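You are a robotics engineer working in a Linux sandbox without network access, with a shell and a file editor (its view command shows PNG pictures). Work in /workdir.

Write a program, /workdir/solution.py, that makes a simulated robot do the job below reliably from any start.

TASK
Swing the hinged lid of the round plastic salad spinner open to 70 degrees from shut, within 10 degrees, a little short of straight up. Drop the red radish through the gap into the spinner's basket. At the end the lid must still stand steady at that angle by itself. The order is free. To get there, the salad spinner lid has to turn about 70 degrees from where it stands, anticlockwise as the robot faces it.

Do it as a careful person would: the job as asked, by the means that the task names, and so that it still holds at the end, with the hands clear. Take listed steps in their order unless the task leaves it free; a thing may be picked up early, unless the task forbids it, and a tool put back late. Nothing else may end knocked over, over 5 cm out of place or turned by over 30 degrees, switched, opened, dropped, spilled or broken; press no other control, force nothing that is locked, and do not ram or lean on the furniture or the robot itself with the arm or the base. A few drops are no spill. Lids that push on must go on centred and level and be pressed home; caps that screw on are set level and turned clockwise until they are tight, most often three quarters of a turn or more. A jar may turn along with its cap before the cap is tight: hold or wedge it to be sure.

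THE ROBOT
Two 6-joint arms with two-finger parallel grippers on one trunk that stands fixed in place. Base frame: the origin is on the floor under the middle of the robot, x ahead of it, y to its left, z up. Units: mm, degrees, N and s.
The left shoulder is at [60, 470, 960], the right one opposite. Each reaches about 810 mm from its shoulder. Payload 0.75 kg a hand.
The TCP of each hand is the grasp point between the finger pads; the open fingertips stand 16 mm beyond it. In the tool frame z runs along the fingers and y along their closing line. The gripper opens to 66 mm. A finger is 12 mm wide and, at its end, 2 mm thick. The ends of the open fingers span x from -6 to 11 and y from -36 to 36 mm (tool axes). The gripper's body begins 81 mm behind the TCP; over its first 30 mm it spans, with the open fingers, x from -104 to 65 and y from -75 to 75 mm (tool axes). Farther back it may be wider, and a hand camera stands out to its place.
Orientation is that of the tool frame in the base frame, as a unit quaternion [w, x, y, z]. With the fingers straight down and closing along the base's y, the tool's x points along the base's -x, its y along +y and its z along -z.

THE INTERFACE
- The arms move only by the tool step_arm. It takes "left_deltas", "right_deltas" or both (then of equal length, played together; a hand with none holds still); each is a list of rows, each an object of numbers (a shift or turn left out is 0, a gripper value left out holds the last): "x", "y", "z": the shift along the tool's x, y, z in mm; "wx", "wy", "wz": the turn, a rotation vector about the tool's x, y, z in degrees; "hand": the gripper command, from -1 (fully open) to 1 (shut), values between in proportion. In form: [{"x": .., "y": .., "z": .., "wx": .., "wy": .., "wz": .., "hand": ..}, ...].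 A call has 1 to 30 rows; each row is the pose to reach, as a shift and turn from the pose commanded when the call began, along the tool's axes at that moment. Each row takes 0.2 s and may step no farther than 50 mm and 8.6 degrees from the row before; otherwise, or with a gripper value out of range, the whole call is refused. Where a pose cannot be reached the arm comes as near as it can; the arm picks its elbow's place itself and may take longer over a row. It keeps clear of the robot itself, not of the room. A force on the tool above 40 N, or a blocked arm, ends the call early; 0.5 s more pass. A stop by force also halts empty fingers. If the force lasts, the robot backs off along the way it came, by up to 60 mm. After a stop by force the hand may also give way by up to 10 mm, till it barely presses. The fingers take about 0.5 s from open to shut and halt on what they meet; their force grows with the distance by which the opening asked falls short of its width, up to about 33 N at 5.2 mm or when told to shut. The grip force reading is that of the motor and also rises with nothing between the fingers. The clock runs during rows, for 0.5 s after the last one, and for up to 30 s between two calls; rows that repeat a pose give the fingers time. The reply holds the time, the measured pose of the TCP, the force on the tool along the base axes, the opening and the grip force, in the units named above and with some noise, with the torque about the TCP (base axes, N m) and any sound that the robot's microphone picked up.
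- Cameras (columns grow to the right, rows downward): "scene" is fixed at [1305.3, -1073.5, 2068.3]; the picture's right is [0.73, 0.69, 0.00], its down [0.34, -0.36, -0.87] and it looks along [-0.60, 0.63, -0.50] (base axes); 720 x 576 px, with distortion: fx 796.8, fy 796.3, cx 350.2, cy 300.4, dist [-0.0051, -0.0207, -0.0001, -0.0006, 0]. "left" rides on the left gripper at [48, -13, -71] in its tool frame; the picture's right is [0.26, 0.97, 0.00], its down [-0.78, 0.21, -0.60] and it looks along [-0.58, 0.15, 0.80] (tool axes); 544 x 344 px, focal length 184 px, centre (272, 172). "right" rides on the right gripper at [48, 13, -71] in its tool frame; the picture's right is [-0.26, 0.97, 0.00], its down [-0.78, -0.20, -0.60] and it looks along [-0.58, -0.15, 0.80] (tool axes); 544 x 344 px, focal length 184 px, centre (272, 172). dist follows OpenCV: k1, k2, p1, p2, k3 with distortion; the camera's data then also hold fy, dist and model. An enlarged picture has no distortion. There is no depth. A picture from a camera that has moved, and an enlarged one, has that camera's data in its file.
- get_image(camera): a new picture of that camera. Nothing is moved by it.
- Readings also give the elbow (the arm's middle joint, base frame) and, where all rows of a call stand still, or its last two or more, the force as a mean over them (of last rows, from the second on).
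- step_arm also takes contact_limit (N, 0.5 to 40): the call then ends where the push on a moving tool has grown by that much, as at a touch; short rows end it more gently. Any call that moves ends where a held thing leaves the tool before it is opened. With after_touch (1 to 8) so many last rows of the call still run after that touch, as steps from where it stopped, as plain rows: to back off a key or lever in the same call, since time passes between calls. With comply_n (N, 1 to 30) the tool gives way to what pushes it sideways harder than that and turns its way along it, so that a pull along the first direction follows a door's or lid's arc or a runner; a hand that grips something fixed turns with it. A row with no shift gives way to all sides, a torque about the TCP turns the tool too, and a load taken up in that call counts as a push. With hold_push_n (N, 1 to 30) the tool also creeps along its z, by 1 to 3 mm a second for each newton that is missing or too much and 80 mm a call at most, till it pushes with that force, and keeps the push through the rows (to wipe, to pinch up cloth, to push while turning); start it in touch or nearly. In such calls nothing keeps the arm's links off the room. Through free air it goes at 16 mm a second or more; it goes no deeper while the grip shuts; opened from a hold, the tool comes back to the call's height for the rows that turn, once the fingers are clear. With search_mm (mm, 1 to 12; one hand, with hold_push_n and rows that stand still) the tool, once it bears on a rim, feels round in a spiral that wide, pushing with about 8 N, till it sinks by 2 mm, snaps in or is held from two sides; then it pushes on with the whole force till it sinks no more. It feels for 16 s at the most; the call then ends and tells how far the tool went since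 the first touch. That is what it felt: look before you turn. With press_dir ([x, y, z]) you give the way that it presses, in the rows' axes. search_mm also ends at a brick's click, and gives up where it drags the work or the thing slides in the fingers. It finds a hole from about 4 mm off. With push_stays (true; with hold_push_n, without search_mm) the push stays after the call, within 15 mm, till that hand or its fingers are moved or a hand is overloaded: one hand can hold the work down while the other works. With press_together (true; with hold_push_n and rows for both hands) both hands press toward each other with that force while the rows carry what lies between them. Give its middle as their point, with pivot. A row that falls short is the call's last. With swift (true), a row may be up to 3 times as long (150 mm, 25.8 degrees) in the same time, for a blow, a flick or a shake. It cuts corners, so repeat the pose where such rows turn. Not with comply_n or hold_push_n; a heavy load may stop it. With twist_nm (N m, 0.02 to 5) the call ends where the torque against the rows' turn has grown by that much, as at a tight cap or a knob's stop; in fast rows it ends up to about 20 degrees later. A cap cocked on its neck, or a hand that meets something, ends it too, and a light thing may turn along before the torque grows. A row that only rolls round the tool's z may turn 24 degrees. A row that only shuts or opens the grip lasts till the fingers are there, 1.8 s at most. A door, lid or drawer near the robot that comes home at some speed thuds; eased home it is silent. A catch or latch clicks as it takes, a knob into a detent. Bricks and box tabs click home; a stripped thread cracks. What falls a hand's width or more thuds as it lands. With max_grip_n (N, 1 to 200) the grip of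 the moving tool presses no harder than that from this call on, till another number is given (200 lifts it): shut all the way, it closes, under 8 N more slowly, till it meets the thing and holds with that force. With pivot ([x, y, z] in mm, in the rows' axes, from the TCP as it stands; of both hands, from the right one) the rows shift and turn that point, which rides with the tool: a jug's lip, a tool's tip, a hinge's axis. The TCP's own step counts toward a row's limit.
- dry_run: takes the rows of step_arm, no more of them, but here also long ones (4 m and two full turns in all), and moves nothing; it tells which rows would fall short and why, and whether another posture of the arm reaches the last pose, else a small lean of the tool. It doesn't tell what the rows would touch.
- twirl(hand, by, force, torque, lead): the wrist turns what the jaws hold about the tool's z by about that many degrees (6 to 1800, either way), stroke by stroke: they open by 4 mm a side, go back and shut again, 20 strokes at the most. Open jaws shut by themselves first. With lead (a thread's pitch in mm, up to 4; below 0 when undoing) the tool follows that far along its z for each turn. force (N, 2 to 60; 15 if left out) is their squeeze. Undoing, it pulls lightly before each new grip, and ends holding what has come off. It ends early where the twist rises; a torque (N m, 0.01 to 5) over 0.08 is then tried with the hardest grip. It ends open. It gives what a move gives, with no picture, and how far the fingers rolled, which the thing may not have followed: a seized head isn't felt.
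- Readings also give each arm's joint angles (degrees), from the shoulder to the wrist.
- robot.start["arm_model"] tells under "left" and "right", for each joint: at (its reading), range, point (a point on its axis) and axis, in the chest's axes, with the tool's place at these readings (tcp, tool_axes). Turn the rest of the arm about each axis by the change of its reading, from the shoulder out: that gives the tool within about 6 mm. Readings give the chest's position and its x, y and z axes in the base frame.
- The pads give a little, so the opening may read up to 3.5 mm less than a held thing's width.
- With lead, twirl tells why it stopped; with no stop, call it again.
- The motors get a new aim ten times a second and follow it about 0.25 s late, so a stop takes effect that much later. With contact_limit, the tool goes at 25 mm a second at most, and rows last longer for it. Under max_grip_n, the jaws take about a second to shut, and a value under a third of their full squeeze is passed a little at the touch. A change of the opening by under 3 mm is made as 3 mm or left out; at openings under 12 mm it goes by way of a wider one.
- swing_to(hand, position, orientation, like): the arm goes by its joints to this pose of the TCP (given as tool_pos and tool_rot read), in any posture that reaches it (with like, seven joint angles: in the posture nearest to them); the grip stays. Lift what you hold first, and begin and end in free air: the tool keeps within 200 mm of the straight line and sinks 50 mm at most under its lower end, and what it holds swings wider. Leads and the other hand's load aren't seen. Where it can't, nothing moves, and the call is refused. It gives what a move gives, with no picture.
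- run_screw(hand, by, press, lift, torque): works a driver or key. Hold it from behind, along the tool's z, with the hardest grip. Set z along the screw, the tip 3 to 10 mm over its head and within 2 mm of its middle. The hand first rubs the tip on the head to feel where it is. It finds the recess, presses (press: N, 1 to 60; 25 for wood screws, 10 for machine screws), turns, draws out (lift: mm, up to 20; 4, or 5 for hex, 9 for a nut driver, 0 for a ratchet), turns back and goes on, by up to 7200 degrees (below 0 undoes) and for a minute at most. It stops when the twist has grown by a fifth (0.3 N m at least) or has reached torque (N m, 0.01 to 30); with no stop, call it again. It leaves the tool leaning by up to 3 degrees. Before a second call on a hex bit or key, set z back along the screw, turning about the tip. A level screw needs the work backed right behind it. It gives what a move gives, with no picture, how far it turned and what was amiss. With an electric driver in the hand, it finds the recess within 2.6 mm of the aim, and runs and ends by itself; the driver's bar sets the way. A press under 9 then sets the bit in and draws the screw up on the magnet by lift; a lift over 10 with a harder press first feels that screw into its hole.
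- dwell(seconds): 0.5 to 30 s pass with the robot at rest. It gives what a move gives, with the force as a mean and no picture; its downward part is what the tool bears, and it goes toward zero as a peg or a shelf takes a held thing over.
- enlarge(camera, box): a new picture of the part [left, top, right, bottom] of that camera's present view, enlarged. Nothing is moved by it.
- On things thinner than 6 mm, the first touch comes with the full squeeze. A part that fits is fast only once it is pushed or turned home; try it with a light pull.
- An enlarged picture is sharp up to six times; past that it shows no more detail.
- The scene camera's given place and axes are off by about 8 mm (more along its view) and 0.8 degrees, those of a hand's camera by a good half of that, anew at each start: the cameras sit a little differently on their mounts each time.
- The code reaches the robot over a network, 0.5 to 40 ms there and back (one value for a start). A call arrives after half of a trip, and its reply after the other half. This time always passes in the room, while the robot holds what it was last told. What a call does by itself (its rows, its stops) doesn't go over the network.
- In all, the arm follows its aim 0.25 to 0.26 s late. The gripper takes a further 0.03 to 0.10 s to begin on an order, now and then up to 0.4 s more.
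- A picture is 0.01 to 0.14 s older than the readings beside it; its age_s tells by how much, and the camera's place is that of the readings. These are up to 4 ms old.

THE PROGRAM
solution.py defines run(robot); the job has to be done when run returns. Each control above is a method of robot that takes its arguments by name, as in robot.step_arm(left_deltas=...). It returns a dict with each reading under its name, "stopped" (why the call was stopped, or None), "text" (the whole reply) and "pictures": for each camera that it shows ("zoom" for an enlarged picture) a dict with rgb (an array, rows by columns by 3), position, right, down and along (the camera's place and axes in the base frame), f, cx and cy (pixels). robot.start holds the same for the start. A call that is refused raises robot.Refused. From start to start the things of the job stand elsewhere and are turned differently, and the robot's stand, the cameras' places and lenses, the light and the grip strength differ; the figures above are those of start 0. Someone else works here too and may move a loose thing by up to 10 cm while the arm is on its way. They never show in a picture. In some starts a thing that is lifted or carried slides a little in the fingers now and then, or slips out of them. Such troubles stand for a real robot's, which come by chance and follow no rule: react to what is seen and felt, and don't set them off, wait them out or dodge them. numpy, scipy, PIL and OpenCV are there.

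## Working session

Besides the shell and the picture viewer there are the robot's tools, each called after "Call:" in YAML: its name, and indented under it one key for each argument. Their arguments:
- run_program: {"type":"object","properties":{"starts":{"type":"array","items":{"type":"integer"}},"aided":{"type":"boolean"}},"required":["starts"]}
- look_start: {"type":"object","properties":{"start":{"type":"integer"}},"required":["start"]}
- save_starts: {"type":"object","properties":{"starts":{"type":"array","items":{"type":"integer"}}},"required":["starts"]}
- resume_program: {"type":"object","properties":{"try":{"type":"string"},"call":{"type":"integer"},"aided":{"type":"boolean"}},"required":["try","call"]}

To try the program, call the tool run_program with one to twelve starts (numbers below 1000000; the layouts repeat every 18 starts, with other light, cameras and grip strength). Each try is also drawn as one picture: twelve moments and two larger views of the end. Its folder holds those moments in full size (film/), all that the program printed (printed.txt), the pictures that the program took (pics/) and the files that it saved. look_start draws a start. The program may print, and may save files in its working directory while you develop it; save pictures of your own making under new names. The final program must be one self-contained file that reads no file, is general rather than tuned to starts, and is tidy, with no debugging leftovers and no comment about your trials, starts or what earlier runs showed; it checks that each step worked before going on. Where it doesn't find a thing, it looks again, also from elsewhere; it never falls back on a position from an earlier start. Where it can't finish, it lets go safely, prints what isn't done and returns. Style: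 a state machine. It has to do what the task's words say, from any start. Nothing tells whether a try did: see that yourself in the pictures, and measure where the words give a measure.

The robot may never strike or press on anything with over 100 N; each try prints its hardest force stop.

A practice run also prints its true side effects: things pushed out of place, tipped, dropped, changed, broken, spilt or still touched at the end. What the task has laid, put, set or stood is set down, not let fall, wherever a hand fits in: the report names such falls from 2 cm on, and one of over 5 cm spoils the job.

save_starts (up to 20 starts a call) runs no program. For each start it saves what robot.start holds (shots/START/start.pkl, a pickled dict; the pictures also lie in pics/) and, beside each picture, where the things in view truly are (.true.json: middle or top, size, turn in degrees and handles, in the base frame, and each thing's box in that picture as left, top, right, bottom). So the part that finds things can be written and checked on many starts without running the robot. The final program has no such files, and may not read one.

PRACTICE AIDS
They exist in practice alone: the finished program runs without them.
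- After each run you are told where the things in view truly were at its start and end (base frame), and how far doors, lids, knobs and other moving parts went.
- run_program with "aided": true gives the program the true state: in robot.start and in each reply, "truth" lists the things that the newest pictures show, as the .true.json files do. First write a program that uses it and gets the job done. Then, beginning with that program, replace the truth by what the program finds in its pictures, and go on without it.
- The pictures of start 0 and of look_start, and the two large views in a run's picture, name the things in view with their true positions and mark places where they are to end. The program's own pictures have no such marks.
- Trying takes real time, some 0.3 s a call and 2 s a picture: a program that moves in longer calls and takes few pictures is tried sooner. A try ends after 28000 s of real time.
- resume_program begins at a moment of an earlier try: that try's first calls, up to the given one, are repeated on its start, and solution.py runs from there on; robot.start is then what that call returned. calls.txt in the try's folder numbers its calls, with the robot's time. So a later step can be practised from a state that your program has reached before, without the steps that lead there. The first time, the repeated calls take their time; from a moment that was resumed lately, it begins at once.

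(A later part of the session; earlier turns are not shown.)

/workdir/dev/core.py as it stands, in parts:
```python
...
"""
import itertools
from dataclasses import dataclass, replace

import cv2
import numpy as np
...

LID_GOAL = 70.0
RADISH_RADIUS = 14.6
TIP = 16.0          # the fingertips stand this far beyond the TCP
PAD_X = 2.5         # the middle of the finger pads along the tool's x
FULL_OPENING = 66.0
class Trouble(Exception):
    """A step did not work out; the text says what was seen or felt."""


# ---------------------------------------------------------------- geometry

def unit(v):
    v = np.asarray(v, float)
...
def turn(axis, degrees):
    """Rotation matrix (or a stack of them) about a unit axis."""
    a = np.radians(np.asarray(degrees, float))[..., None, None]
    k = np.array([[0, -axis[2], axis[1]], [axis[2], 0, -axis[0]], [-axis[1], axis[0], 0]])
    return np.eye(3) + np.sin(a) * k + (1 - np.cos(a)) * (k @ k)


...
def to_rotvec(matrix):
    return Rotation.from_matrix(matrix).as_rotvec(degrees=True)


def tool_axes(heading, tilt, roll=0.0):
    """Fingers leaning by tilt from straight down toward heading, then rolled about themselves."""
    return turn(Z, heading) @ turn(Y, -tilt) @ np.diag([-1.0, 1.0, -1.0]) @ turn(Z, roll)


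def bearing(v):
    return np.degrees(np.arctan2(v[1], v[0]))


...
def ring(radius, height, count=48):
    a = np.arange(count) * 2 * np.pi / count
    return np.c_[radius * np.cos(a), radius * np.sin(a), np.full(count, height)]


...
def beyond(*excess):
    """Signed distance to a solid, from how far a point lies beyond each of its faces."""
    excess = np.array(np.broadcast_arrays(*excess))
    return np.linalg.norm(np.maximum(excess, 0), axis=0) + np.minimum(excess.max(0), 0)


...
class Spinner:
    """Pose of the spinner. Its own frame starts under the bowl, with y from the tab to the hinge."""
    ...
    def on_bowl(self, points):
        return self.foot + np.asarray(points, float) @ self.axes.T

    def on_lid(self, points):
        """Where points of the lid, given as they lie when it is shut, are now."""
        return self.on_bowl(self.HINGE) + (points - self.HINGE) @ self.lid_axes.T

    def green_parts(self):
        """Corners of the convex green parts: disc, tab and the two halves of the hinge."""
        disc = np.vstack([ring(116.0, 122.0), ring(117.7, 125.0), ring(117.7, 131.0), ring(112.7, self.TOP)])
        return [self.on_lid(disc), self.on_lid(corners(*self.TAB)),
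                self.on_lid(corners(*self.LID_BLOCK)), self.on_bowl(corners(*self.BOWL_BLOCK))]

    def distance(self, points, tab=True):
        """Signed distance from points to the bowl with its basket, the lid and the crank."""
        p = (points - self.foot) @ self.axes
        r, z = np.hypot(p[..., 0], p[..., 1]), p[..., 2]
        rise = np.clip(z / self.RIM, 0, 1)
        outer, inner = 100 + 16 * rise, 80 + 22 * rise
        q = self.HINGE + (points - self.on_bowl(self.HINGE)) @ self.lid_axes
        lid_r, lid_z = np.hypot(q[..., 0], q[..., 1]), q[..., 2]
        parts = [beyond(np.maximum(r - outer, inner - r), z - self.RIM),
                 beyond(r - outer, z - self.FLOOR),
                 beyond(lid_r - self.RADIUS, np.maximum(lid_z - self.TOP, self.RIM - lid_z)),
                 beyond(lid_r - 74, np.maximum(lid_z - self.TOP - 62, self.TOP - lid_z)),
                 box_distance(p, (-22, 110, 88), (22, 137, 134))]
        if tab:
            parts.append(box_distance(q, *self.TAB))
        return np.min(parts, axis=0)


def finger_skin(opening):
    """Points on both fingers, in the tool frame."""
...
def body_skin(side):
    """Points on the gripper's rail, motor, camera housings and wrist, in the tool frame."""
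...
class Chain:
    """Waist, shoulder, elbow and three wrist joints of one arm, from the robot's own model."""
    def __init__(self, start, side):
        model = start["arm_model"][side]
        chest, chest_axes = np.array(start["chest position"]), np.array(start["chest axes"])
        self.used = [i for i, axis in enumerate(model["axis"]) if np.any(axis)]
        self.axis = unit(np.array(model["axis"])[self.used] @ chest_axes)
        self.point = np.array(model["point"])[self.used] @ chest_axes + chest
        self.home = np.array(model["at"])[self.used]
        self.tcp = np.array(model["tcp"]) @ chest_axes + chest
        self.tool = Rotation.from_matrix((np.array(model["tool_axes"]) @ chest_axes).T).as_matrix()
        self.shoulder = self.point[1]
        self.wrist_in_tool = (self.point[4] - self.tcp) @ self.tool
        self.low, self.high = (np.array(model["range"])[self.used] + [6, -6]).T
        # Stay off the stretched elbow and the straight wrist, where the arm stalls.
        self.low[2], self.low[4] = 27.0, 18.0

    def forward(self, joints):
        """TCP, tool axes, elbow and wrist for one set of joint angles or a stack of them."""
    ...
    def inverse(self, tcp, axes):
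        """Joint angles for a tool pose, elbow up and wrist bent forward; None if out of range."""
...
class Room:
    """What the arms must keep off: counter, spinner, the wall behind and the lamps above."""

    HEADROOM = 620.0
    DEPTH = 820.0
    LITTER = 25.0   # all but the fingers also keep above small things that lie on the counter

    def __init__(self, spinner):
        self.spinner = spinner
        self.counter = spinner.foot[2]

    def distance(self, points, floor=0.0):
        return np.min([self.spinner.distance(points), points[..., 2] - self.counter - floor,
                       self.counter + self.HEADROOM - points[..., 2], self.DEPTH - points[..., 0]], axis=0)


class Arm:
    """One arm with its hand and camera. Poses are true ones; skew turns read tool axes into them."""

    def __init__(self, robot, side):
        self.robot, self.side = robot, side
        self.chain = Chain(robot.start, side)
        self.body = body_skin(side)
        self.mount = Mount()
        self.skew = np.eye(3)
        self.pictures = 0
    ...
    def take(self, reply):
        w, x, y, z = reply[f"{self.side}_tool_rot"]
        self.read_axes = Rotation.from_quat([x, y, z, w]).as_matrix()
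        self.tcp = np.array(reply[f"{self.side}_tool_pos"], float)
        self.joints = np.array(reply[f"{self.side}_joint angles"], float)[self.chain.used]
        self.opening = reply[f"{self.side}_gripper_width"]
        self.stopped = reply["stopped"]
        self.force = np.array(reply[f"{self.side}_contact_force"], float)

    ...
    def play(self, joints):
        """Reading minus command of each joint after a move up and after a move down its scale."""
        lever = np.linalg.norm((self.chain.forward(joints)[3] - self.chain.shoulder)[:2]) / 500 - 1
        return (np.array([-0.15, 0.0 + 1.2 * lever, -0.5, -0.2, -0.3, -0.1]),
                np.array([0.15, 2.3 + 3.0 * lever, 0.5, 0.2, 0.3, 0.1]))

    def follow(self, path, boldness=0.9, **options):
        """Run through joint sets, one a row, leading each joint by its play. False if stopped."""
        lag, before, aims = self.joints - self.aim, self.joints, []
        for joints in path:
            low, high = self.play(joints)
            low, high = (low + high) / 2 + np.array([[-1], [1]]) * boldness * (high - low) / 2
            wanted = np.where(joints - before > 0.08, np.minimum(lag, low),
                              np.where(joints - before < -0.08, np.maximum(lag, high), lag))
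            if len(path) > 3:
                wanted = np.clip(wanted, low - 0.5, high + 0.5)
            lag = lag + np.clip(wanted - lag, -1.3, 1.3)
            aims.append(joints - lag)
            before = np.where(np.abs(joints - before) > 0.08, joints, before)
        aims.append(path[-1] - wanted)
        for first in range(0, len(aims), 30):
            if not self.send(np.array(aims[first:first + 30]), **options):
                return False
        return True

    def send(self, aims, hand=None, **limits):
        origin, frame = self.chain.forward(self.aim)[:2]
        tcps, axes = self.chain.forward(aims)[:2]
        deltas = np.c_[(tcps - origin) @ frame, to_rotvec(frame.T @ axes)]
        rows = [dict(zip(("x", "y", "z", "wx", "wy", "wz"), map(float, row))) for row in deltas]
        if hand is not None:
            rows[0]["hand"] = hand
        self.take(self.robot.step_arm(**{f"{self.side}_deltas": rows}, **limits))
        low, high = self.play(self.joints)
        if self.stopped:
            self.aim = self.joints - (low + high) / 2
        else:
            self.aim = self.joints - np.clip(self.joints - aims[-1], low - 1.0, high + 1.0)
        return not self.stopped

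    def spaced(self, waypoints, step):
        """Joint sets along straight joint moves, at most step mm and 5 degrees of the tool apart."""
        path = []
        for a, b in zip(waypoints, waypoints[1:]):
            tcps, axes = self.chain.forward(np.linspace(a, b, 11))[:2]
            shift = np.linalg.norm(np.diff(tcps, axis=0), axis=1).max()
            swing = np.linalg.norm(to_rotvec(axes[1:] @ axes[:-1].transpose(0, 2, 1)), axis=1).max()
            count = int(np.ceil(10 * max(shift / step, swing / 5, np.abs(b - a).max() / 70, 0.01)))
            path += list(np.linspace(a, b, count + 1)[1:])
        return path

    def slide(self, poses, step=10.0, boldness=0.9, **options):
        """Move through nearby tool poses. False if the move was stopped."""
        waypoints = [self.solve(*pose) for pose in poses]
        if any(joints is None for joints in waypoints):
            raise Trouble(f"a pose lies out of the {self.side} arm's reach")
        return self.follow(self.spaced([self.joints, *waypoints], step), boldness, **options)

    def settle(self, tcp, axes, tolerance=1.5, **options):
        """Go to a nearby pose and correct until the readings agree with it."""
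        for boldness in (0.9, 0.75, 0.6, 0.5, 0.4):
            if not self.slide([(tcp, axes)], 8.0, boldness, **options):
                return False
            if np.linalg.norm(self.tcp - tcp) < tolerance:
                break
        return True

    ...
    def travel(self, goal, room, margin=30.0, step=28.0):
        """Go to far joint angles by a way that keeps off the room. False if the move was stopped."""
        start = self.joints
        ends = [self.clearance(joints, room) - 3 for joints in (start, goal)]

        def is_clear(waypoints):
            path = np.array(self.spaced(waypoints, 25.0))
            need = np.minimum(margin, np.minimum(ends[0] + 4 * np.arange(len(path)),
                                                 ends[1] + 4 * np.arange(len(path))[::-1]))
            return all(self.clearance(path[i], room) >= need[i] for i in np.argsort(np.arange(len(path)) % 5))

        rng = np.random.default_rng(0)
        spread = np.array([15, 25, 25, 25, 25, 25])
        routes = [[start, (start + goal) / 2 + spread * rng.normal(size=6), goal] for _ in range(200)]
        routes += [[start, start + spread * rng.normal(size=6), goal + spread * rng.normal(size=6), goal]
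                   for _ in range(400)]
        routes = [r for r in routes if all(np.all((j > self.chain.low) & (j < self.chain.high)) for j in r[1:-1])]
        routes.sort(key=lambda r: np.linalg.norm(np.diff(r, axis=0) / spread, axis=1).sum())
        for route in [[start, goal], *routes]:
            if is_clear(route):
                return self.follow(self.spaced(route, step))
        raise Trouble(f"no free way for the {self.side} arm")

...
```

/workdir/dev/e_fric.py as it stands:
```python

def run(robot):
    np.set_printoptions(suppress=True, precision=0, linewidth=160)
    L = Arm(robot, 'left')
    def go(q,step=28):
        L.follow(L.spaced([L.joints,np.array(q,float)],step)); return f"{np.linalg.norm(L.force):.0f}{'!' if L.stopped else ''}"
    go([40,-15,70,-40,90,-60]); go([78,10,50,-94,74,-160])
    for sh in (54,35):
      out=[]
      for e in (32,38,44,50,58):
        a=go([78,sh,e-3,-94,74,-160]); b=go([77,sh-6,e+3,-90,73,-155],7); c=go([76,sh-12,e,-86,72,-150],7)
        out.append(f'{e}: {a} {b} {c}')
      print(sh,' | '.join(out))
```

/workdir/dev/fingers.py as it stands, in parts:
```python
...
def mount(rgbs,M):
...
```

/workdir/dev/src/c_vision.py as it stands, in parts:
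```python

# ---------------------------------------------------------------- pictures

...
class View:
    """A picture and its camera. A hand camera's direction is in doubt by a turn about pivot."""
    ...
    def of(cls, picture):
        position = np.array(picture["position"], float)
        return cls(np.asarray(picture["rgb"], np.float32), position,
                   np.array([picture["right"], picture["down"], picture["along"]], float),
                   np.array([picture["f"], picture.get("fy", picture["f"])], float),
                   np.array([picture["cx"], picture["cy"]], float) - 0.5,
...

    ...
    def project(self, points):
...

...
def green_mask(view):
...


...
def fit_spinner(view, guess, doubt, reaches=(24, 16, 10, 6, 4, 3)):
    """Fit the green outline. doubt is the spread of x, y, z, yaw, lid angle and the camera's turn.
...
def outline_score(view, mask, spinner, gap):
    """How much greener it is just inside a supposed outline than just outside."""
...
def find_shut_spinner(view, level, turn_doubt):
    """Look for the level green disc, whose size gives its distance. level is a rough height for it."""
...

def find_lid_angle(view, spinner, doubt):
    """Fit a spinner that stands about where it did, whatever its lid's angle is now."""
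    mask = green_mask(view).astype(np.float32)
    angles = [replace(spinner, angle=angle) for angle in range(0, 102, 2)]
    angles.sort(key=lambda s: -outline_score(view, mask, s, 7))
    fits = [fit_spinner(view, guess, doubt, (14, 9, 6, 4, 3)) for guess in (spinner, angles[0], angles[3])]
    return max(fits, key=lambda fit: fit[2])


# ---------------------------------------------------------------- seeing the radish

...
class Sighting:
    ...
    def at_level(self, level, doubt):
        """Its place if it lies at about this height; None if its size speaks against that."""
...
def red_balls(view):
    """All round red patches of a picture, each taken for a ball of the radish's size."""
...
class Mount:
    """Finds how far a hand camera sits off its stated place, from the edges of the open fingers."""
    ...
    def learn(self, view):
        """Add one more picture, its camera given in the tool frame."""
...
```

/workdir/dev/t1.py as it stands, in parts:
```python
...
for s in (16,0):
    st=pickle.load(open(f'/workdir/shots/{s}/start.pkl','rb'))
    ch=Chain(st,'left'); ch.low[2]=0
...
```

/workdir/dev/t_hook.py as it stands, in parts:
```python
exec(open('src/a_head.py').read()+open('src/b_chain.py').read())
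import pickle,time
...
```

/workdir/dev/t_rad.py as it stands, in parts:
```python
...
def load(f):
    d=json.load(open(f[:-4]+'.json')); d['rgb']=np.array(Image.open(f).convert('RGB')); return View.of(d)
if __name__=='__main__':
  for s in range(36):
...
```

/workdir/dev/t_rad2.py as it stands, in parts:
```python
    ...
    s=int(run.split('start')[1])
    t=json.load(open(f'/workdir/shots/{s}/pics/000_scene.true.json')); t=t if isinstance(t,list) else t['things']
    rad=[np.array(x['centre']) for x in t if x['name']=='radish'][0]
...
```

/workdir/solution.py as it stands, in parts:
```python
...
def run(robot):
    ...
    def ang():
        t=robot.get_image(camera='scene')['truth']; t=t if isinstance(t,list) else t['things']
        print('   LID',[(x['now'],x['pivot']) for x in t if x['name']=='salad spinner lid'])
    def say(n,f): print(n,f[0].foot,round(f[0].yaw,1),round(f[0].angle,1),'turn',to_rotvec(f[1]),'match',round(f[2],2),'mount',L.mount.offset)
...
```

View /workdir/v/a.png

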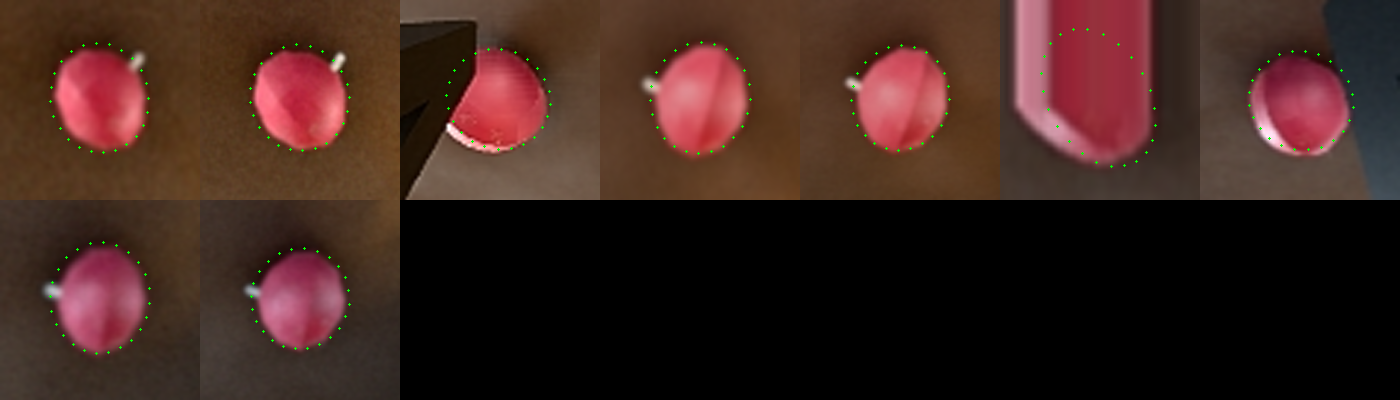

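```bash
cd /workdir/dev && python - <<'E'
s=open('src/a_head.py').read()
s=s.replace('''import itertools
from dataclasses''','''import itertools
from collections import Counter
from contextlib import suppress
from dataclasses''')
s=s.replace('''LID_GOAL = 70.0
''','''LID_GOAL = 70.0
LID_SLACK = 8.0     # of the 10 degrees allowed, 2 are kept for the error of measuring
''')
s=s.replace('''    """A step did not work out; the text says what was seen or felt."""
''','''    """A step did not work out; the text says what was seen or felt."""


class Halt(Trouble):
    """The robot ended a move early."""
''')
s=s.replace("80 + 22 * rise","84 + 14 * rise")
s=s.replace('''    def green_parts(self):''','''    def off_axis(self, point):
        return np.linalg.norm((point - self.foot)[:2])

    def green_parts(self):''')
open('src/a_head.py','w').write(s)
s=open('src/b_chain.py').read()
s=s.replace('''        # Stay off the stretched elbow and the straight wrist, where the arm stalls.
        self.low[2], self.low[4] = 27.0, 18.0''','''        # A stretched elbow magnifies joint friction in the force reading, and a straight wrist stalls.
        self.low[2], self.low[4] = 36.0, 18.0''')
open('src/b_chain.py','w').write(s)
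s=open('src/c_vision.py').read()
a=s.index('def find_lid_angle'); b=s.index('# ---------------------------------------------------------------- seeing the radish')
s=s[:a]+'''def refind_spinner(view, spinner, doubt):
    """Fit a spinner seen before. If that fails, try other lid angles and other places near by."""
    best = fit_spinner(view, spinner, doubt, (34, 24, 16, 10, 6, 4, 3) if doubt[0] > 10 else (14, 9, 6, 4, 3))
    if best[2] > 0.75:
        return best
    mask = green_mask(view).astype(np.float32)
    swung = [replace(spinner, angle=angle) for angle in range(0, 102, 2)]
    shifted = [replace(spinner, foot=spinner.foot + [dx, dy, 0])
               for dx, dy in itertools.product(range(-120, 121, 20), repeat=2)]
    for guesses, wider in ((swung, (0, 0, 0, 0, 6, 0)), (shifted, (15, 15, 0, 12, 0, 0))):
        for guess in sorted(guesses, key=lambda s: -outline_score(view, mask, s, 8))[:2]:
            fit = fit_spinner(view, guess, np.maximum(doubt, wider))
            if fit[2] > best[2] + 0.05:
                best = fit
    return best


'''+s[b:]
open('src/c_vision.py','w').write(s)
E
cat > src/d_arm.py <<'E'


# ---------------------------------------------------------------- moving an arm

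class Room:
    """What the arms must keep off: counter, spinner, the wall behind and the lamps above."""

    HEADROOM = 620.0
    DEPTH = 820.0
    LITTER = 25.0   # all but the fingers also keep above small things that lie on the counter

    def __init__(self, spinner, finger_floor=0.0):
        self.spinner = spinner
        self.counter = spinner.foot[2]
        self.finger_floor = finger_floor

    def distance(self, points, floor):
        return np.min([self.spinner.distance(points), points[..., 2] - self.counter - floor,
                       self.counter + self.HEADROOM - points[..., 2], self.DEPTH - points[..., 0]], axis=0)


class Arm:
    """One arm with its hand and camera. Poses are true ones; skew turns read tool axes into them."""

    def __init__(self, robot, side):
        self.robot, self.side = robot, side
        self.chain = Chain(robot.start, side)
        self.fingers, self.body = finger_skin(FULL_OPENING), body_skin(side)
        self.mount = Mount()
        self.skew = np.eye(3)
        self.take(robot.start)
        self.rest = self.joints
        self.aim = self.joints - np.mean(self.play(self.joints), axis=0)
        self.view_from(robot.start["pictures"][side])

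    def take(self, reply):
        w, x, y, z = reply[f"{self.side}_tool_rot"]
        self.read_axes = Rotation.from_quat([x, y, z, w]).as_matrix()
        self.tcp = np.array(reply[f"{self.side}_tool_pos"], float)
        self.joints = np.array(reply[f"{self.side}_joint angles"], float)[self.chain.used]
        self.opening = reply[f"{self.side}_gripper_width"]

    @property
    def axes(self):
        return self.skew @ self.read_axes

    @property
    def holds_radish(self):
        return 18 < self.opening < 36

    def solve(self, tcp, axes):
        return self.chain.inverse(tcp, self.skew.T @ axes)

    def look(self):
        return self.view_from(self.robot.get_image(camera=self.side)["pictures"][self.side])

    def view_from(self, picture):
        view = View.of(picture)
        in_tool = replace(view, position=(view.position - self.tcp) @ self.read_axes,
                          axes=view.axes @ self.read_axes)
        if self.opening > FULL_OPENING - 1:
            self.mount.learn(in_tool)
        in_tool = replace(in_tool, position=in_tool.position + self.mount.offset)
        fingers = finger_skin(self.opening)
        blind = tuple(in_tool.project(fingers[fingers[:, 1] * side >= 0]) for side in (-1, 1))
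        return replace(view, position=self.tcp + self.axes @ in_tool.position,
                       axes=in_tool.axes @ self.axes.T, pivot=self.tcp, blind=blind)

    def play(self, joints):
        """Reading minus command of each joint after a move up and after a move down its scale."""
        lever = np.linalg.norm((self.chain.forward(joints)[3] - self.chain.shoulder)[:2]) / 500 - 1
        return (np.array([-0.15, 0.0 + 1.2 * lever, -0.5, -0.2, -0.3, -0.1]),
                np.array([0.15, 2.3 + 3.0 * lever, 0.5, 0.2, 0.3, 0.1]))

    def send(self, aims, hands=(), **limits):
        """One call of the robot: a row for each set of joint commands."""
        origin, frame = self.chain.forward(self.aim)[:2]
        tcps, axes = self.chain.forward(aims)[:2]
        deltas = np.c_[(tcps - origin) @ frame, to_rotvec(frame.T @ axes)]
        rows = [dict(zip(("x", "y", "z", "wx", "wy", "wz"), map(float, row))) for row in deltas]
        for row, hand in zip(rows, hands):
            row["hand"] = float(hand)
        reply = self.robot.step_arm(**{f"{self.side}_deltas": rows}, **limits)
        self.take(reply)
        if reply["stopped"]:
            self.aim = self.joints
            raise Halt(reply["stopped"])
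        low, high = self.play(self.joints)
        self.aim = self.joints - np.clip(self.joints - aims[-1], low - 1.0, high + 1.0)

    def follow(self, path, boldness=0.9):
        """Run through joint sets, one a row, leading each joint by its play."""
        lag, before, aims = self.joints - self.aim, self.joints, []
        for joints in path:
            low, high = self.play(joints)
            low, high = (low + high) / 2 + np.array([[-1], [1]]) * boldness * (high - low) / 2
            wanted = np.where(joints - before > 0.08, np.minimum(lag, low),
                              np.where(joints - before < -0.08, np.maximum(lag, high), lag))
            if len(path) > 3:
                wanted = np.clip(wanted, low - 0.5, high + 0.5)
            lag = lag + np.clip(wanted - lag, -1.3, 1.3)
            aims.append(joints - lag)
            before = np.where(np.abs(joints - before) > 0.08, joints, before)
        aims.append(path[-1] - wanted)
        for first in range(0, len(aims), 30):
            self.send(np.array(aims[first:first + 30]))

    def spaced(self, waypoints, step):
        """Joint sets along straight joint moves, at most step mm and 5 degrees of the tool apart."""
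        path = []
        for a, b in zip(waypoints, waypoints[1:]):
            tcps, axes = self.chain.forward(np.linspace(a, b, 11))[:2]
            shift = np.linalg.norm(np.diff(tcps, axis=0), axis=1).max()
            swing = np.linalg.norm(to_rotvec(axes[1:] @ axes[:-1].transpose(0, 2, 1)), axis=1).max()
            count = int(np.ceil(10 * max(shift / step, swing / 5, np.abs(b - a).max() / 70, 0.01)))
            path += list(np.linspace(a, b, count + 1)[1:])
        return path

    def slide(self, poses, step=10.0, boldness=0.9):
        """Move through nearby tool poses."""
        waypoints = [self.solve(*pose) for pose in poses]
        if any(joints is None for joints in waypoints):
            raise Trouble(f"a pose lies out of the {self.side} arm's reach")
        self.follow(self.spaced([self.joints, *waypoints], step), boldness)

    def settle(self, tcp, axes, tolerance=1.5):
        """Go to a nearby pose and correct until the readings agree with it."""
        for boldness in (0.9, 0.75, 0.6, 0.5, 0.4):
            self.slide([(tcp, axes)], 8.0, boldness)
            if np.linalg.norm(self.tcp - tcp) < tolerance:
                break

    def back_off(self, distance):
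        """Draw the hand back along its fingers, as far as it can go that way."""
        poses = [(self.tcp - back * self.axes[:, 2], self.axes) for back in np.linspace(0, distance, 5)[1:]]
        poses = list(itertools.takewhile(lambda pose: self.solve(*pose) is not None, poses))
        if poses:
            self.slide(poses)

    def clearance(self, joints, room):
        """Least distance of the open hand and the forearm from the room, over a stack of joint sets."""
        tcps, axes, elbows, wrists = self.chain.forward(np.atleast_2d(joints))
        to_base = (self.skew @ axes).transpose(0, 2, 1)
        fingers, body = (skin @ to_base + tcps[:, None] for skin in (self.fingers, self.body))
        own_base = beyond(np.linalg.norm((body - self.chain.shoulder)[..., :2], axis=-1) - 110,
                          body[..., 2] - self.chain.shoulder[2] - 120)
        return min(room.distance(fingers, room.finger_floor).min(), room.distance(body, room.LITTER).min(),
                   room.distance(np.linspace(elbows, wrists, 9), 0).min() - 40, own_base.min())

    def routes(self, goal):
        """Ways to far joint angles, direct or by one or two other postures, the shortest first."""
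        start, rng = self.joints, np.random.default_rng(0)
        yield [start, goal]
        detours = np.array([12, 20, 20, 20, 20, 20]) * rng.normal(size=(900, 2, 6)) * rng.uniform(0.3, 1.6, (900, 1, 1))
        detours[::2, 1] = detours[::2, 0]
        vias = start + np.sort(rng.uniform(size=(900, 2, 1)), axis=1) * (goal - start) + detours
        vias = vias[np.all((vias > self.chain.low) & (vias < self.chain.high), axis=(1, 2))]
        routes = np.array([[start, *via, goal] for via in vias])
        tcps = self.chain.forward(routes)[0]
        lengths = sum(weight * np.linalg.norm(np.diff(places, axis=1), axis=2).sum(1)
                      for weight, places in ((1, tcps), (2, routes)))
        yield from (list(route) for route in routes[np.argsort(lengths)])

    def travel(self, goal, room, margin=30.0):
        """Go to far joint angles by a way that keeps off the room."""
        ends = [self.clearance(joints, room) - 3 for joints in (self.joints, goal)]
        for route in self.routes(goal):
            path = self.spaced(route, 25.0)
            rows = np.arange(len(path))
            need = np.minimum(margin, np.minimum(ends[0] + 4 * rows, ends[1] + 4 * rows[::-1]))
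            if all(self.clearance(path[i], room) >= need[i] for i in np.argsort(rows % 5)):
                return self.follow(path)
        raise Trouble(f"no free way for the {self.side} arm")

    def park(self, room):
        if np.abs(self.joints - self.rest).max() > 5:
            self.travel(self.rest, room)

    def shut(self):
        self.send(np.array([self.aim] * 4), [1.0], max_grip_n=20)

    def release(self):
        """Open the fingers, the first part of the way slowly."""
        hands = np.linspace(1 - 2 * self.opening / FULL_OPENING, -1.0, 5)[1:]
        self.send(np.array([self.aim] * 5), np.clip(hands, -1, 1))
E
cat > src/e_plan.py <<'E'


# ---------------------------------------------------------------- planning

BENT_ELBOW = 44.0
HELD = np.array([PAD_X, 0.0, 7.0])   # where the radish's middle lies in the tool frame when held


def solve_all(arm, poses):
    """Joint angles for each pose, or None unless the arm reaches them all with ease."""
    joints = []
    for pose in poses:
        joints.append(arm.solve(*pose))
        if joints[-1] is None or joints[-1][2] < BENT_ELBOW:
            return None
    return np.array(joints)


def holding_pose(place, axes, back=0.0):
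    return place - axes @ (HELD + back * Z), axes


def viewpoints(arm, room, target, views):
    """Postures that show the target ahead of the fingers, for (tilt, distance, swing) in turn."""
    for tilt, distance, swing in views:
        axes = tool_axes(bearing(target - arm.chain.shoulder) + swing, tilt)
        joints = solve_all(arm, [(target - axes @ [-0.1 * distance, 0, distance], axes)])
        if joints is not None and arm.clearance(joints, room) > 40:
            yield joints[0]


@dataclass(frozen=True)
class Hook:
    """The open hand astride the lid's edge, its lower finger under the tab; given for the shut lid."""
    tcp: np.ndarray
    axes: np.ndarray
    gap: float   # by how many degrees the hand has to sink till its upper finger bears on the lid

    def pose(self, spinner, angle, below=0.0, back=0.0):
        lid = replace(spinner, angle=angle)
        return lid.on_lid(self.tcp - below * Z - back * self.axes[:, 2]), lid.lid_axes @ self.axes

    def angle_of(self, spinner, tcp):
        now, shut = ((tcp - spinner.on_bowl(Spinner.HINGE)) @ spinner.axes, self.tcp - Spinner.HINGE)
        return np.degrees(np.arctan2(now[2], -now[1]) - np.arctan2(shut[2], -shut[1]))


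def plan_hook(arm, spinner):
    """The hook that keeps best off the bowl while the arm can follow the lid all the way."""
    shut = Spinner(np.zeros(3))
    angles = np.linspace(min(spinner.angle, LID_GOAL - 12) - 3, max(spinner.angle, LID_GOAL + 8), 7)
    best, best_score = None, -np.inf
    for heading, tilt, roll, tip in itertools.product(range(-20, 41, 5), (70, 80, 90, 100), (-120, -105),
                                                      ((2, -131), (-1, -132.5), (-4, -134))):
        axes = tool_axes(heading, tilt, roll)
        lower = arm.fingers[:, 1] * axes[2, 1] < 0
        tcp = np.r_[tip, 0] - axes @ [PAD_X, -np.sign(axes[2, 1]) * FULL_OPENING / 2, TIP]
        fingers = arm.fingers @ axes.T + tcp
        under_tab = lower & (np.abs(fingers[:, 0]) < 19) & (fingers[:, 1] > Spinner.TAB[0][1] - 1)
        rise = (Spinner.TAB[0][2] - fingers[under_tab, 2].max()) * Z
        tcp, fingers, upper = tcp + rise, fingers + rise, fingers[~lower] + rise
        gap = np.degrees(np.min((upper[:, 2] - Spinner.TOP) / (Spinner.HINGE[1] - upper[:, 1])))
        hook = Hook(tcp, axes, gap)
        joints = solve_all(arm, [hook.pose(spinner, spinner.angle, 10, 70),
                                 *(hook.pose(spinner, angle) for angle in angles)])
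        if joints is None or np.abs(np.diff(joints[1:], axis=0)).max() > 40:
            continue
        room = min(min(shut.distance(fingers - sink * Z, tab=False).min(),
                       shut.distance(arm.body @ axes.T + tcp - sink * Z).min() - 3) for sink in (0, 10))
        score = min(room, 11) + 0.3 * min(joints[:, 2].min(), 54) + 0.3 * tip[0] - 0.02 * abs(tilt - 85)
        if room > 3 and score > best_score:
            best, best_score = hook, score
    if best is None:
        raise Trouble("the lid's tab is out of reach")
    return best


def plan_grasp(arm, spinner, place):
    """Tool axes for taking the radish from the counter, as upright as reach and bowl allow; or None."""
    room = Room(spinner, finger_floor=-13.0)
    place = np.r_[place[:2], room.counter + RADISH_RADIUS]
    options = itertools.product(range(0, 36, 5), range(-90, 91, 15), range(-90, 91, 15))
    for tilt, swing, roll in sorted(options, key=lambda o: abs(o[0] - 10) + 0.3 * abs(o[1]) + 0.4 * abs(o[2])):
        axes = tool_axes(bearing(place - arm.chain.shoulder) + swing, tilt, roll)
        joints = solve_all(arm, [holding_pose(place, axes, back) for back in (0, 70)])
        if joints is not None and joints[:, 2].min() > BENT_ELBOW + 8 - tilt / 5 and arm.clearance(joints, room) > 13:
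            return axes
    return None


def plan_handover(arms, spinner):
    """A place on the counter close in front of the spinner where both hands can take the radish."""
    places = [spinner.foot + turn(Z, around) @ [230, 0, RADISH_RADIUS] for around in range(190, 251, 10)]
    places.sort(key=lambda place: max(np.linalg.norm(place - arm.chain.shoulder) for arm in arms))
    for place in places:
        if all(plan_grasp(arm, spinner, place) is not None for arm in arms):
            return place
    raise Trouble("no place on the counter that both hands reach")


def plan_drop(arm, spinner):
    """The lowest place in the basket that the hand reaches along its fingers through the gap.

    Returns that place in the spinner's frame, the tool axes and the length of the way in.
    """
    room = Room(spinner)
    toward = bearing(spinner.foot - arm.chain.shoulder)
    spots = [np.zeros(3), *ring(22, 0, 6), *ring(42, 0, 10)]
    leans = list(itertools.product(range(15, 61, 9), (0, 20, 40), (0, 35, -35)))
    for fall in range(14, 150, 12):
        height = Spinner.FLOOR + RADISH_RADIUS + fall
        best, best_room = None, 18.0
        for spot, (tilt, swing, roll) in itertools.product(spots, leans):
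            axes = tool_axes(toward + swing, tilt, roll)
            way = max((Spinner.RIM + 45 - height) / -axes[2, 2], 30)
            place = spinner.on_bowl(spot + height * Z)
            joints = solve_all(arm, [holding_pose(place, axes, back) for back in np.linspace(0, way, 5)])
            if joints is not None and arm.clearance(joints[0], room) > best_room:
                if (clear := arm.clearance(joints, room)) > best_room:
                    best, best_room = (spot + height * Z, axes, way), clear
        if best:
            return best
    raise Trouble("the basket is out of reach")
E
cat > build.sh <<'E'
#!/bin/sh
cd /workdir/dev && cat src/a_head.py src/b_chain.py src/c_vision.py src/d_arm.py src/e_plan.py > core.py && cat core.py "$@" > ../solution.py
E
./build.sh e_fric.py; cat > t_plan.py <<'E'
from core import *
import pickle,json,time
np.set_printoptions(suppress=True,precision=0,linewidth=180)
class R: pass
def desc(axes):
    z=axes[:,2]; t=np.degrees(np.arccos(-z[2])); h=bearing(z) if t>1 else 0
    r=to_rotvec(tool_axes(h,t).T@axes)[2]; return f'h{h:.0f} t{t:.0f} r{r:.0f}'
if __name__=='__main__':
  seen=set()
  for s in range(18):
    r=R(); r.start=pickle.load(open(f'/workdir/shots/{s}/start.pkl','rb'))
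    t=json.load(open(f'/workdir/shots/{s}/pics/000_scene.true.json')); t=t if isinstance(t,list) else t['things']
    rad=[np.array(x['centre']) for x in t if x['name']=='radish'][0]; c=[np.array(x['centre']) for x in t if x['name']=='salad spinner lid'][0]
    L,Rr=Arm(r,'left'),Arm(r,'right'); sp=Spinner(np.r_[c[:2],910.]); op=replace(sp,angle=72)
    t0=time.time(); g=[plan_grasp(a,op,rad) for a in (L,Rr)]
    print(s,c[:2],rad[:2],[None if x is None else desc(x) for x in g],round(time.time()-t0,1))
    if tuple(c) not in seen:
        seen.add(tuple(c))
        t0=time.time(); h=plan_hook(L,sp); print('   hook',desc(h.axes),h.tcp+h.axes@[2.5,33,16],round(h.gap),round(time.time()-t0,1))
        t0=time.time(); p=plan_handover((L,Rr),op); print('   relay',p,[desc(plan_grasp(a,op,p)) for a in (L,Rr)],round(time.time()-t0,1))
        t0=time.time(); d=plan_drop(L,op); print('   drop',d[0],desc(d[1]),round(d[2]),round(time.time()-t0,1))
E
python t_plan.py
```

```text
0 [530. 200.] [343. -13.] ['h-60 t10 r0', 'h58 t10 r0'] 0.0
   hook h20 t70 r-120 [   2. -131.  118.] 9 0.7
   relay [382.  24. 925.] ['h-54 t10 r-0', 'h57 t15 r0'] 0.0
   drop [ 42.   0. 103.] h10 t42 r0 85 9.1
1 [530. 150.] [ 289. -164.] ['h-70 t35 r0', 'h53 t10 r0'] 0.0
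   hook h10 t80 r-120 [  -1. -132.  120.] 10 0.6
   relay [354.   2. 925.] ['h-58 t10 r0', 'h58 t10 r0'] 0.0
   drop [ 11. -19. 115.] h6 t33 r0 61 10.3
2 [530. 150.] [517. -34.] [None, 'h44 t25 r0'] 0.1
3 [530. 200.] [431. -87.] ['h-56 t35 r0', 'h46 t10 r0'] 0.0
4 [580. 200.] [459.  -8.] ['h-50 t25 r0', 'h49 t20 r0'] 0.0
   hook h10 t80 r-120 [  -1. -132.  120.] 10 0.7
   relay [432.  24. 925.] ['h-50 t15 r0', 'h53 t20 r0'] 0.0
   drop [ 42.   0. 103.] h13 t42 r0 85 8.4
5 [580. 150.] [346. -64.] ['h-62 t20 r0', 'h55 t10 r0'] 0.0
   hook h10 t90 r-120 [  -4. -134.  121.] 9 0.5
   relay [404.   2. 925.] ['h-54 t15 r0', 'h54 t15 r0'] 0.0
   drop [ 42.   0. 127.] h8 t51 r0 63 9.5
6 [530. 150.] [ 309. -171.] [None, 'h50 t10 r0'] 0.1
7 [530. 200.] [ 409. -158.] [None, 'h42 t10 r0'] 0.1
8 [530. 200.] [414.  47.] ['h-65 t10 r30', 'h56 t25 r0'] 0.1
9 [530. 150.] [363. -33.] ['h-59 t15 r0', 'h55 t10 r0'] 0.0
10 [530. 100.] [ 414. -149.] [None, 'h42 t10 r-0'] 0.1
   hook h5 t100 r-105 [  -4. -134.  123.] 10 0.5
   relay [314.  21. 925.] ['h-60 t10 r0', 'h63 t10 r0'] 0.0
   drop [ 11. -19. 127.] h2 t42 r0 53 10.3
11 [530. 150.] [ 347. -225.] [None, 'h41 t10 r0'] 0.1
12 [530. 200.] [456. -22.] ['h-51 t25 r0', 'h49 t20 r0'] 0.0
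13 [530. 150.] [370.  41.] ['h-24 t10 r0', 'h59 t20 r0'] 0.0
14 [530. 150.] [394. -85.] ['h-59 t30 r0', 'h49 t10 r0'] 0.0
15 [580. 200.] [359. 116.] ['h-50 t10 r0', 'h63 t30 r0'] 0.0
16 [530. 100.] [ 461. -188.] [None, 'h35 t10 r0'] 0.1
17 [530. 150.] [340.  62.] ['h-56 t10 r-0', 'h62 t20 r0'] 0.0
```

```bash
cd /workdir/dev && cat > src/f_job.py <<'E'


# ---------------------------------------------------------------- the job

class Job:
    """The states of the job. Each does one step, checks it and returns the state that comes next."""

    VISITS = {"decide": 40, "swing_lid": 24, "inspect_lid": 14, "recover": 8}
    USUAL_VISITS = 9
    GOOD_MATCH = 0.55

    def __init__(self, robot):
        self.robot = robot
        self.arms = self.left, self.right = Arm(robot, "left"), Arm(robot, "right")
        self.hand = self.left       # the arm at work
        self.spinner = None
        self.lid_aim = LID_GOAL + 2
        self.hook = None            # set while the left hand is astride the lid
        self.radish = None
        self.grasp_axes = None
        self.counter_felt = None    # height of the radish's middle where the working hand took it
        self.dropped = False

    def run(self):
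        visits = Counter()
        state = self.find_spinner
        while state:
            name = state.__name__
            visits[name] += 1
            if visits[name] > self.VISITS.get(name, self.USUAL_VISITS):
                return self.give_up()
            try:
                state = state()
            except (Trouble, self.robot.Refused) as trouble:
                print(f"{name}: {trouble}")
                state = self.recover

    # ------------------------------------------------------------ helpers

    @property
    def room(self):
        return Room(self.spinner)

    @property
    def lid_is_set(self):
        return self.spinner is not None and abs(self.spinner.angle - LID_GOAL) <= LID_SLACK

    def use(self, arm):
        if arm is not self.hand:
            self.hand.park(self.room)
            self.hand = arm

    def scene(self):
        return View.of(self.robot.get_image(camera="scene")["pictures"]["scene"])

    def lookouts(self):
        """Pictures of the counter: from the fixed camera, then from each hand, raised and turned inward."""
        yield self.scene()
        for arm, inward in ((self.left, -1), (self.right, 1)):
            for heading, tilt in ((35, 30), (60, 30), (50, 10), (10, 25)):
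                tcp = arm.chain.shoulder + turn(Z, inward * heading) @ [300, 0, 300]
                goal = arm.solve(tcp, tool_axes(inward * heading, tilt))
                if self.spinner:
                    self.use(arm)
                    arm.travel(goal, self.room)
                else:
                    arm.follow(arm.spaced([arm.joints, goal], 25.0))
                yield arm.look()
            yield self.scene()
            if not self.spinner:
                arm.follow(arm.spaced([arm.joints, arm.rest], 25.0))

    def see_spinner(self, doubt):
        """Bring the spinner's pose and the left hand's skew up to date. False if it is not seen."""
        spinner, rotation, match = refind_spinner(self.left.look(), self.spinner, doubt)
        if match >= self.GOOD_MATCH:
            self.spinner = replace(spinner, angle=max(spinner.angle, 0.0))
            self.left.skew = rotation @ self.left.skew
        return match >= self.GOOD_MATCH

    def expect_spinner(self, angle_doubt=1.0):
        """Look at the spinner from close by and make sure that it still stands where it did."""
        before = self.spinner
        if not self.see_spinner((5, 5, 5, 0.7, angle_doubt, 2)):
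            raise Trouble("the lid is not seen from here")
        if np.linalg.norm(self.spinner.foot - before.foot) > 25:
            raise Trouble("the spinner has moved")

    def radish_in(self, view, rise=0.0, doubt=12.0):
        """Where this picture shows the radish, lying so far above the counter and within reach; or None."""
        sightings = sorted(red_balls(view), key=lambda sighting: sighting.spread / sighting.distance)
        for sighting in sightings:
            place = sighting.at_level(self.room.counter + rise + RADISH_RADIUS, doubt)
            if place is not None and 150 < place[0] < Room.DEPTH and any(
                    np.linalg.norm(place - arm.chain.shoulder) < 800 for arm in self.arms):
                return place
        return None

    def radish_in_hand(self):
        """Where the hand's camera shows the radish between the fingers, in the tool frame; or None."""
        arm = self.hand
        places = [(sighting.place - arm.tcp) @ arm.axes for sighting in red_balls(arm.look())]
        return next((place for place in places if np.linalg.norm(place - HELD) < 25), None)

    def expect_radish_held(self):
        if not self.hand.holds_radish:
            raise Trouble("the radish has left the fingers")

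    # ------------------------------------------------------------ finding out how things stand

    def find_spinner(self):
        level = self.left.chain.shoulder[2] + 80
        for view in self.lookouts():
            spinner, _, match = find_shut_spinner(view, level, 4.0 if view.blind else 0.3)
            if match > 0.45:
                self.spinner = spinner
                return self.inspect_lid
        raise Trouble("the spinner is not in sight")

    def inspect_lid(self):
        """Measure the spinner's place and the lid's angle with the left hand's camera."""
        self.use(self.left)
        if self.spinner.angle < 30:
            views = itertools.product((35, 50), (200, 260), (15, 0, 30))
        else:
            views = itertools.product((60, 70, 50), (220, 260), (50, 40, 30))
        target = (self.spinner.on_lid(Spinner.TOP * Z) * 2 + self.spinner.on_bowl(Spinner.RIM * Z)) / 3
        for joints in itertools.islice(viewpoints(self.left, self.room, target, views), 0, 8, 2):
            self.left.travel(joints, self.room)
            if self.see_spinner((25, 25, 25, 1, 3 if self.spinner.angle else 0.01, 4)):
                return self.decide
        return self.find_spinner

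    def decide(self):
        if self.hand.holds_radish:
            return self.carry_to_gap if self.lid_is_set and self.hand is self.left else self.set_radish_down
        if not self.lid_is_set:
            return self.hook_tab
        return self.finish if self.dropped else self.find_radish

    # ------------------------------------------------------------ the lid

    def hook_tab(self):
        self.use(self.left)
        arm, hook = self.left, plan_hook(self.left, self.spinner)
        arm.travel(arm.solve(*hook.pose(self.spinner, self.spinner.angle, 10, 70)), self.room)
        self.expect_spinner()
        arm.settle(*hook.pose(self.spinner, self.spinner.angle, 10, 35), tolerance=3.0)
        for _ in range(3):
            self.expect_spinner()
            pose = hook.pose(self.spinner, self.spinner.angle, 10)
            if np.linalg.norm(arm.tcp - pose[0]) < 4:
                self.hook = hook
                return self.swing_lid
            arm.settle(*pose, tolerance=2.5)
        raise Trouble("the finger does not get under the tab")

    def swing_lid(self):
        """One leg of the lid's arc: the lower finger lifts it, or the upper one eases it down."""
        arm, hook = self.left, self.hook
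        change = np.clip(self.lid_aim - self.spinner.angle, -20, 20)
        if abs(change) < 2:
            return self.let_go_of_lid
        slack = hook.gap if change < 0 else 0.0
        arc = np.linspace(hook.angle_of(self.spinner, arm.tcp), self.spinner.angle + change - slack, 5)
        with suppress(Halt):    # the picture tells how far the lid has come
            arm.slide([hook.pose(self.spinner, angle) for angle in arc[1:]], step=7.0)
        pushed = hook.angle_of(self.spinner, arm.tcp) + slack
        self.spinner = replace(self.spinner, angle=max(pushed, 0.0))
        self.expect_spinner(angle_doubt=4.0)
        if abs(self.spinner.angle - pushed) > 6:
            raise Trouble("the lid does not follow the finger")
        return self.swing_lid if abs(self.lid_aim - self.spinner.angle) > 3 else self.let_go_of_lid

    def let_go_of_lid(self):
        """Take the finger off the tab, and draw it out only if the lid stays where it is."""
        arm, hook, angle = self.left, self.hook, self.spinner.angle
        arm.slide([hook.pose(self.spinner, angle, 20)], step=7.0)
        self.robot.dwell(seconds=3)
        self.expect_spinner(angle_doubt=4.0)
        if self.spinner.angle < angle - 2:
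            if self.lid_aim >= LID_GOAL + LID_SLACK - 1:
                raise Trouble("the lid does not stand by itself")
            self.lid_aim += 2.5
            return self.swing_lid
        arm.slide([hook.pose(self.spinner, angle, 20, back) for back in (35, 70)])
        self.hook = None
        return self.inspect_lid

    # ------------------------------------------------------------ the radish

    def find_radish(self):
        for view in self.lookouts():
            self.radish = self.radish_in(view, doubt=20.0)
            if self.radish is not None:
                return self.check_basket if self.spinner.off_axis(self.radish) < 100 else self.approach_radish
        return self.check_basket

    def approach_radish(self):
        """Look at the radish from above with the hand that is to take it: the left one if it can."""
        arms = [arm for arm in self.arms if plan_grasp(arm, self.spinner, self.radish) is not None]
        self.use(arms[0] if arms else min(self.arms, key=lambda a: np.linalg.norm(self.radish - a.chain.shoulder)))
        arm = self.hand
        views = itertools.product((15, 25, 35, 45, 55), (170, 220), (0, 20, -20))
        for joints in itertools.islice(viewpoints(arm, self.room, self.radish, views), 0, 4, 3):
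            arm.travel(joints, self.room)
            place = self.radish_in(arm.look())
            if place is not None:
                break
        else:
            return self.find_radish
        self.radish = place
        for taker in (arm, *self.arms):
            self.grasp_axes = plan_grasp(taker, self.spinner, place)
            if self.grasp_axes is not None:
                return self.reach_radish if taker is arm else self.approach_radish
        raise Trouble("neither hand can take the radish where it lies")

    def reach_radish(self):
        """Bring the open fingers round the radish, looking again after every move."""
        arm, axes = self.hand, self.grasp_axes
        arm.travel(arm.solve(*holding_pose(self.radish, axes, 70)), self.room)
        for back in (32, 0, 0, 0, 0, 0):
            place = self.radish_in(arm.look(), doubt=8.0)
            if place is None:
                return self.find_radish
            moved, self.radish = np.linalg.norm(place - self.radish), place
            if moved > 20:
                arm.back_off(50)
                return self.approach_radish
            if np.all(np.abs((place - arm.tcp) @ arm.axes - HELD) < (2.2, 4.0, 3.5)):
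                return self.take_radish
            arm.settle(*holding_pose(place, axes, back), tolerance=2.5 if back else 1.5)
        raise Trouble("the fingers do not get round the radish")

    def take_radish(self):
        arm = self.hand
        arm.shut()
        held = self.radish_in_hand() if arm.holds_radish else None
        if held is None or abs(held[0] - PAD_X) > 6:
            arm.release()
            arm.back_off(70)
            return self.approach_radish
        self.counter_felt = (arm.tcp + arm.axes @ held)[2]
        arm.back_off(35)
        self.expect_radish_held()
        return self.decide

    def set_radish_down(self):
        """Put the radish on the counter where both hands reach it."""
        arm = self.hand
        place = plan_handover(self.arms, self.spinner)
        axes = plan_grasp(arm, self.spinner, place)
        place[2] = self.counter_felt
        arm.travel(arm.solve(*holding_pose(place, axes, 35)), self.room)
        self.expect_radish_held()
        held = self.radish_in_hand()
        place[2] += 0.0 if held is None else (axes @ (HELD - held))[2]
        arm.settle(*holding_pose(place, axes, 8), tolerance=3.0)
        arm.settle(*holding_pose(place, axes), tolerance=2.0)
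        arm.release()
        arm.back_off(70)
        self.radish = self.radish_in(arm.look())
        return self.approach_radish if self.lid_is_set and self.radish is not None else self.decide

    def carry_to_gap(self):
        arm = self.left
        self.drop = spot, axes, way = plan_drop(arm, self.spinner)
        arm.travel(arm.solve(*holding_pose(self.spinner.on_bowl(spot), axes, way)), self.room)
        self.expect_radish_held()
        return self.drop_radish

    def drop_radish(self):
        arm, (spot, axes, way) = self.left, self.drop
        self.expect_spinner()
        place = self.spinner.on_bowl(spot)
        arm.slide([holding_pose(place, axes, back) for back in (way / 2, 0)])
        arm.release()
        arm.slide([holding_pose(place, axes, back) for back in (way / 2, way)])
        return self.check_basket

    def check_basket(self):
        """Look into the basket, from one side after another, till the radish is seen on its floor."""
        self.use(self.left)
        target = self.spinner.on_bowl(Spinner.FLOOR * Z)
        views = [(tilt, distance, swing) for distance in (190, 240) for swing in (30, 45, 15) for tilt in (25, 35, 45)]
        for joints in itertools.islice(viewpoints(self.left, self.room, target, views), 4):
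            self.left.travel(joints, self.room)
            place = self.radish_in(self.left.look(), rise=Spinner.FLOOR)
            self.dropped = place is not None and self.spinner.off_axis(place) < 95
            if self.dropped:
                return self.inspect_lid
            if place is not None:
                break
        return self.find_radish

    # ------------------------------------------------------------ the end, and what goes wrong

    def finish(self):
        """See that the lid stays put, and take the hands away."""
        angle = self.spinner.angle
        self.robot.dwell(seconds=5)
        self.expect_spinner(angle_doubt=3.0)
        if abs(self.spinner.angle - angle) > 1.5 or not self.lid_is_set:
            return self.decide
        self.left.park(self.room)
        print(f"Done: the lid stands at {self.spinner.angle:.0f} degrees and the radish lies in the basket.")
        return None

    def withdraw(self):
        """Get the working hand into free air; a lid that it bears is first laid down."""
        arm, hook, self.hook = self.hand, self.hook, None
        if hook and self.spinner.angle < LID_GOAL - LID_SLACK:
            arc = np.linspace(hook.angle_of(self.spinner, arm.tcp), -2, 9)
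            if abs(arc[0] - self.spinner.angle) < 6:
                arm.slide([hook.pose(self.spinner, angle) for angle in arc[1:]], step=7.0)
                self.spinner = replace(self.spinner, angle=0.0)
        if self.spinner and arm.clearance(arm.joints, self.room) < 30:
            arm.back_off(70)
        if not arm.holds_radish and arm.opening < FULL_OPENING - 1:
            arm.release()

    def recover(self):
        self.withdraw()
        if self.spinner is None:
            return self.find_spinner
        return self.decide if self.hand is self.right and self.hand.holds_radish else self.inspect_lid

    def give_up(self):
        steps = [self.withdraw]
        if self.hand.holds_radish:
            steps.append(self.set_radish_down)
        if self.spinner:
            steps.append(lambda: self.hand.park(self.room))
        for step in steps:
            with suppress(Trouble, self.robot.Refused):
                step()
        if not self.lid_is_set:
            print(f"Not done: the lid does not stand at {LID_GOAL:.0f} degrees.")
        if not self.dropped:
            print("Not done: the radish was not seen in the basket.")
        if self.lid_is_set and self.dropped:
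            print("Not done: the last check of the lid could not be made.")


def run(robot):
    Job(robot).run()
E
cat > trace.py <<'E'


# ---- development trace
np.set_printoptions(suppress=True, precision=1, linewidth=200)
def _wrap(cls, name, show):
    f = getattr(cls, name)
    def g(self, *a, **k):
        r = f(self, *a, **k); show(self, r, *a, **k); return r
    g.__name__ = name
    setattr(cls, name, g)
_T = {'t': 0, 'F': 0}
def _take(arm, r, reply):
    _T['t'] = reply['time_s']; _T['F'] = max(_T['F'], np.linalg.norm(reply[arm.side + '_contact_force']))
_wrap(Arm, 'take', _take)
def _state(job, r):
    print(f"[{_T['t']:.0f}s F{_T['F']:.0f}] -> {r.__name__ if r else None} {job.hand.side[0]} open {job.hand.opening:.1f}"); _T['F'] = 0
for _n in 'find_spinner inspect_lid hook_tab swing_lid let_go_of_lid find_radish approach_radish reach_radish take_radish set_radish_down carry_to_gap drop_radish check_basket finish recover'.split():
    _wrap(Job, _n, _state)
_rf = refind_spinner
def refind_spinner(*a):
    f = _rf(*a); print(f'    lid {f[0].foot} yaw {f[0].yaw:.1f} ang {f[0].angle:.1f} turn {to_rotvec(f[1])} m {f[2]:.2f}'); return f
_wrap(Job, 'radish_in', lambda j, r, v, **k: print('    rad', r, '' if r is None or not v.blind else ((r - j.hand.tcp) @ j.hand.axes, j.hand.mount.offset, round(float(np.linalg.norm(r - v.position)))), [round(b.distance) for b in red_balls(v)]))
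_wrap(Job, 'radish_in_hand', lambda j, r: print('    held', r))
E
./build.sh src/f_job.py trace.py
```

```text
(no output)
```

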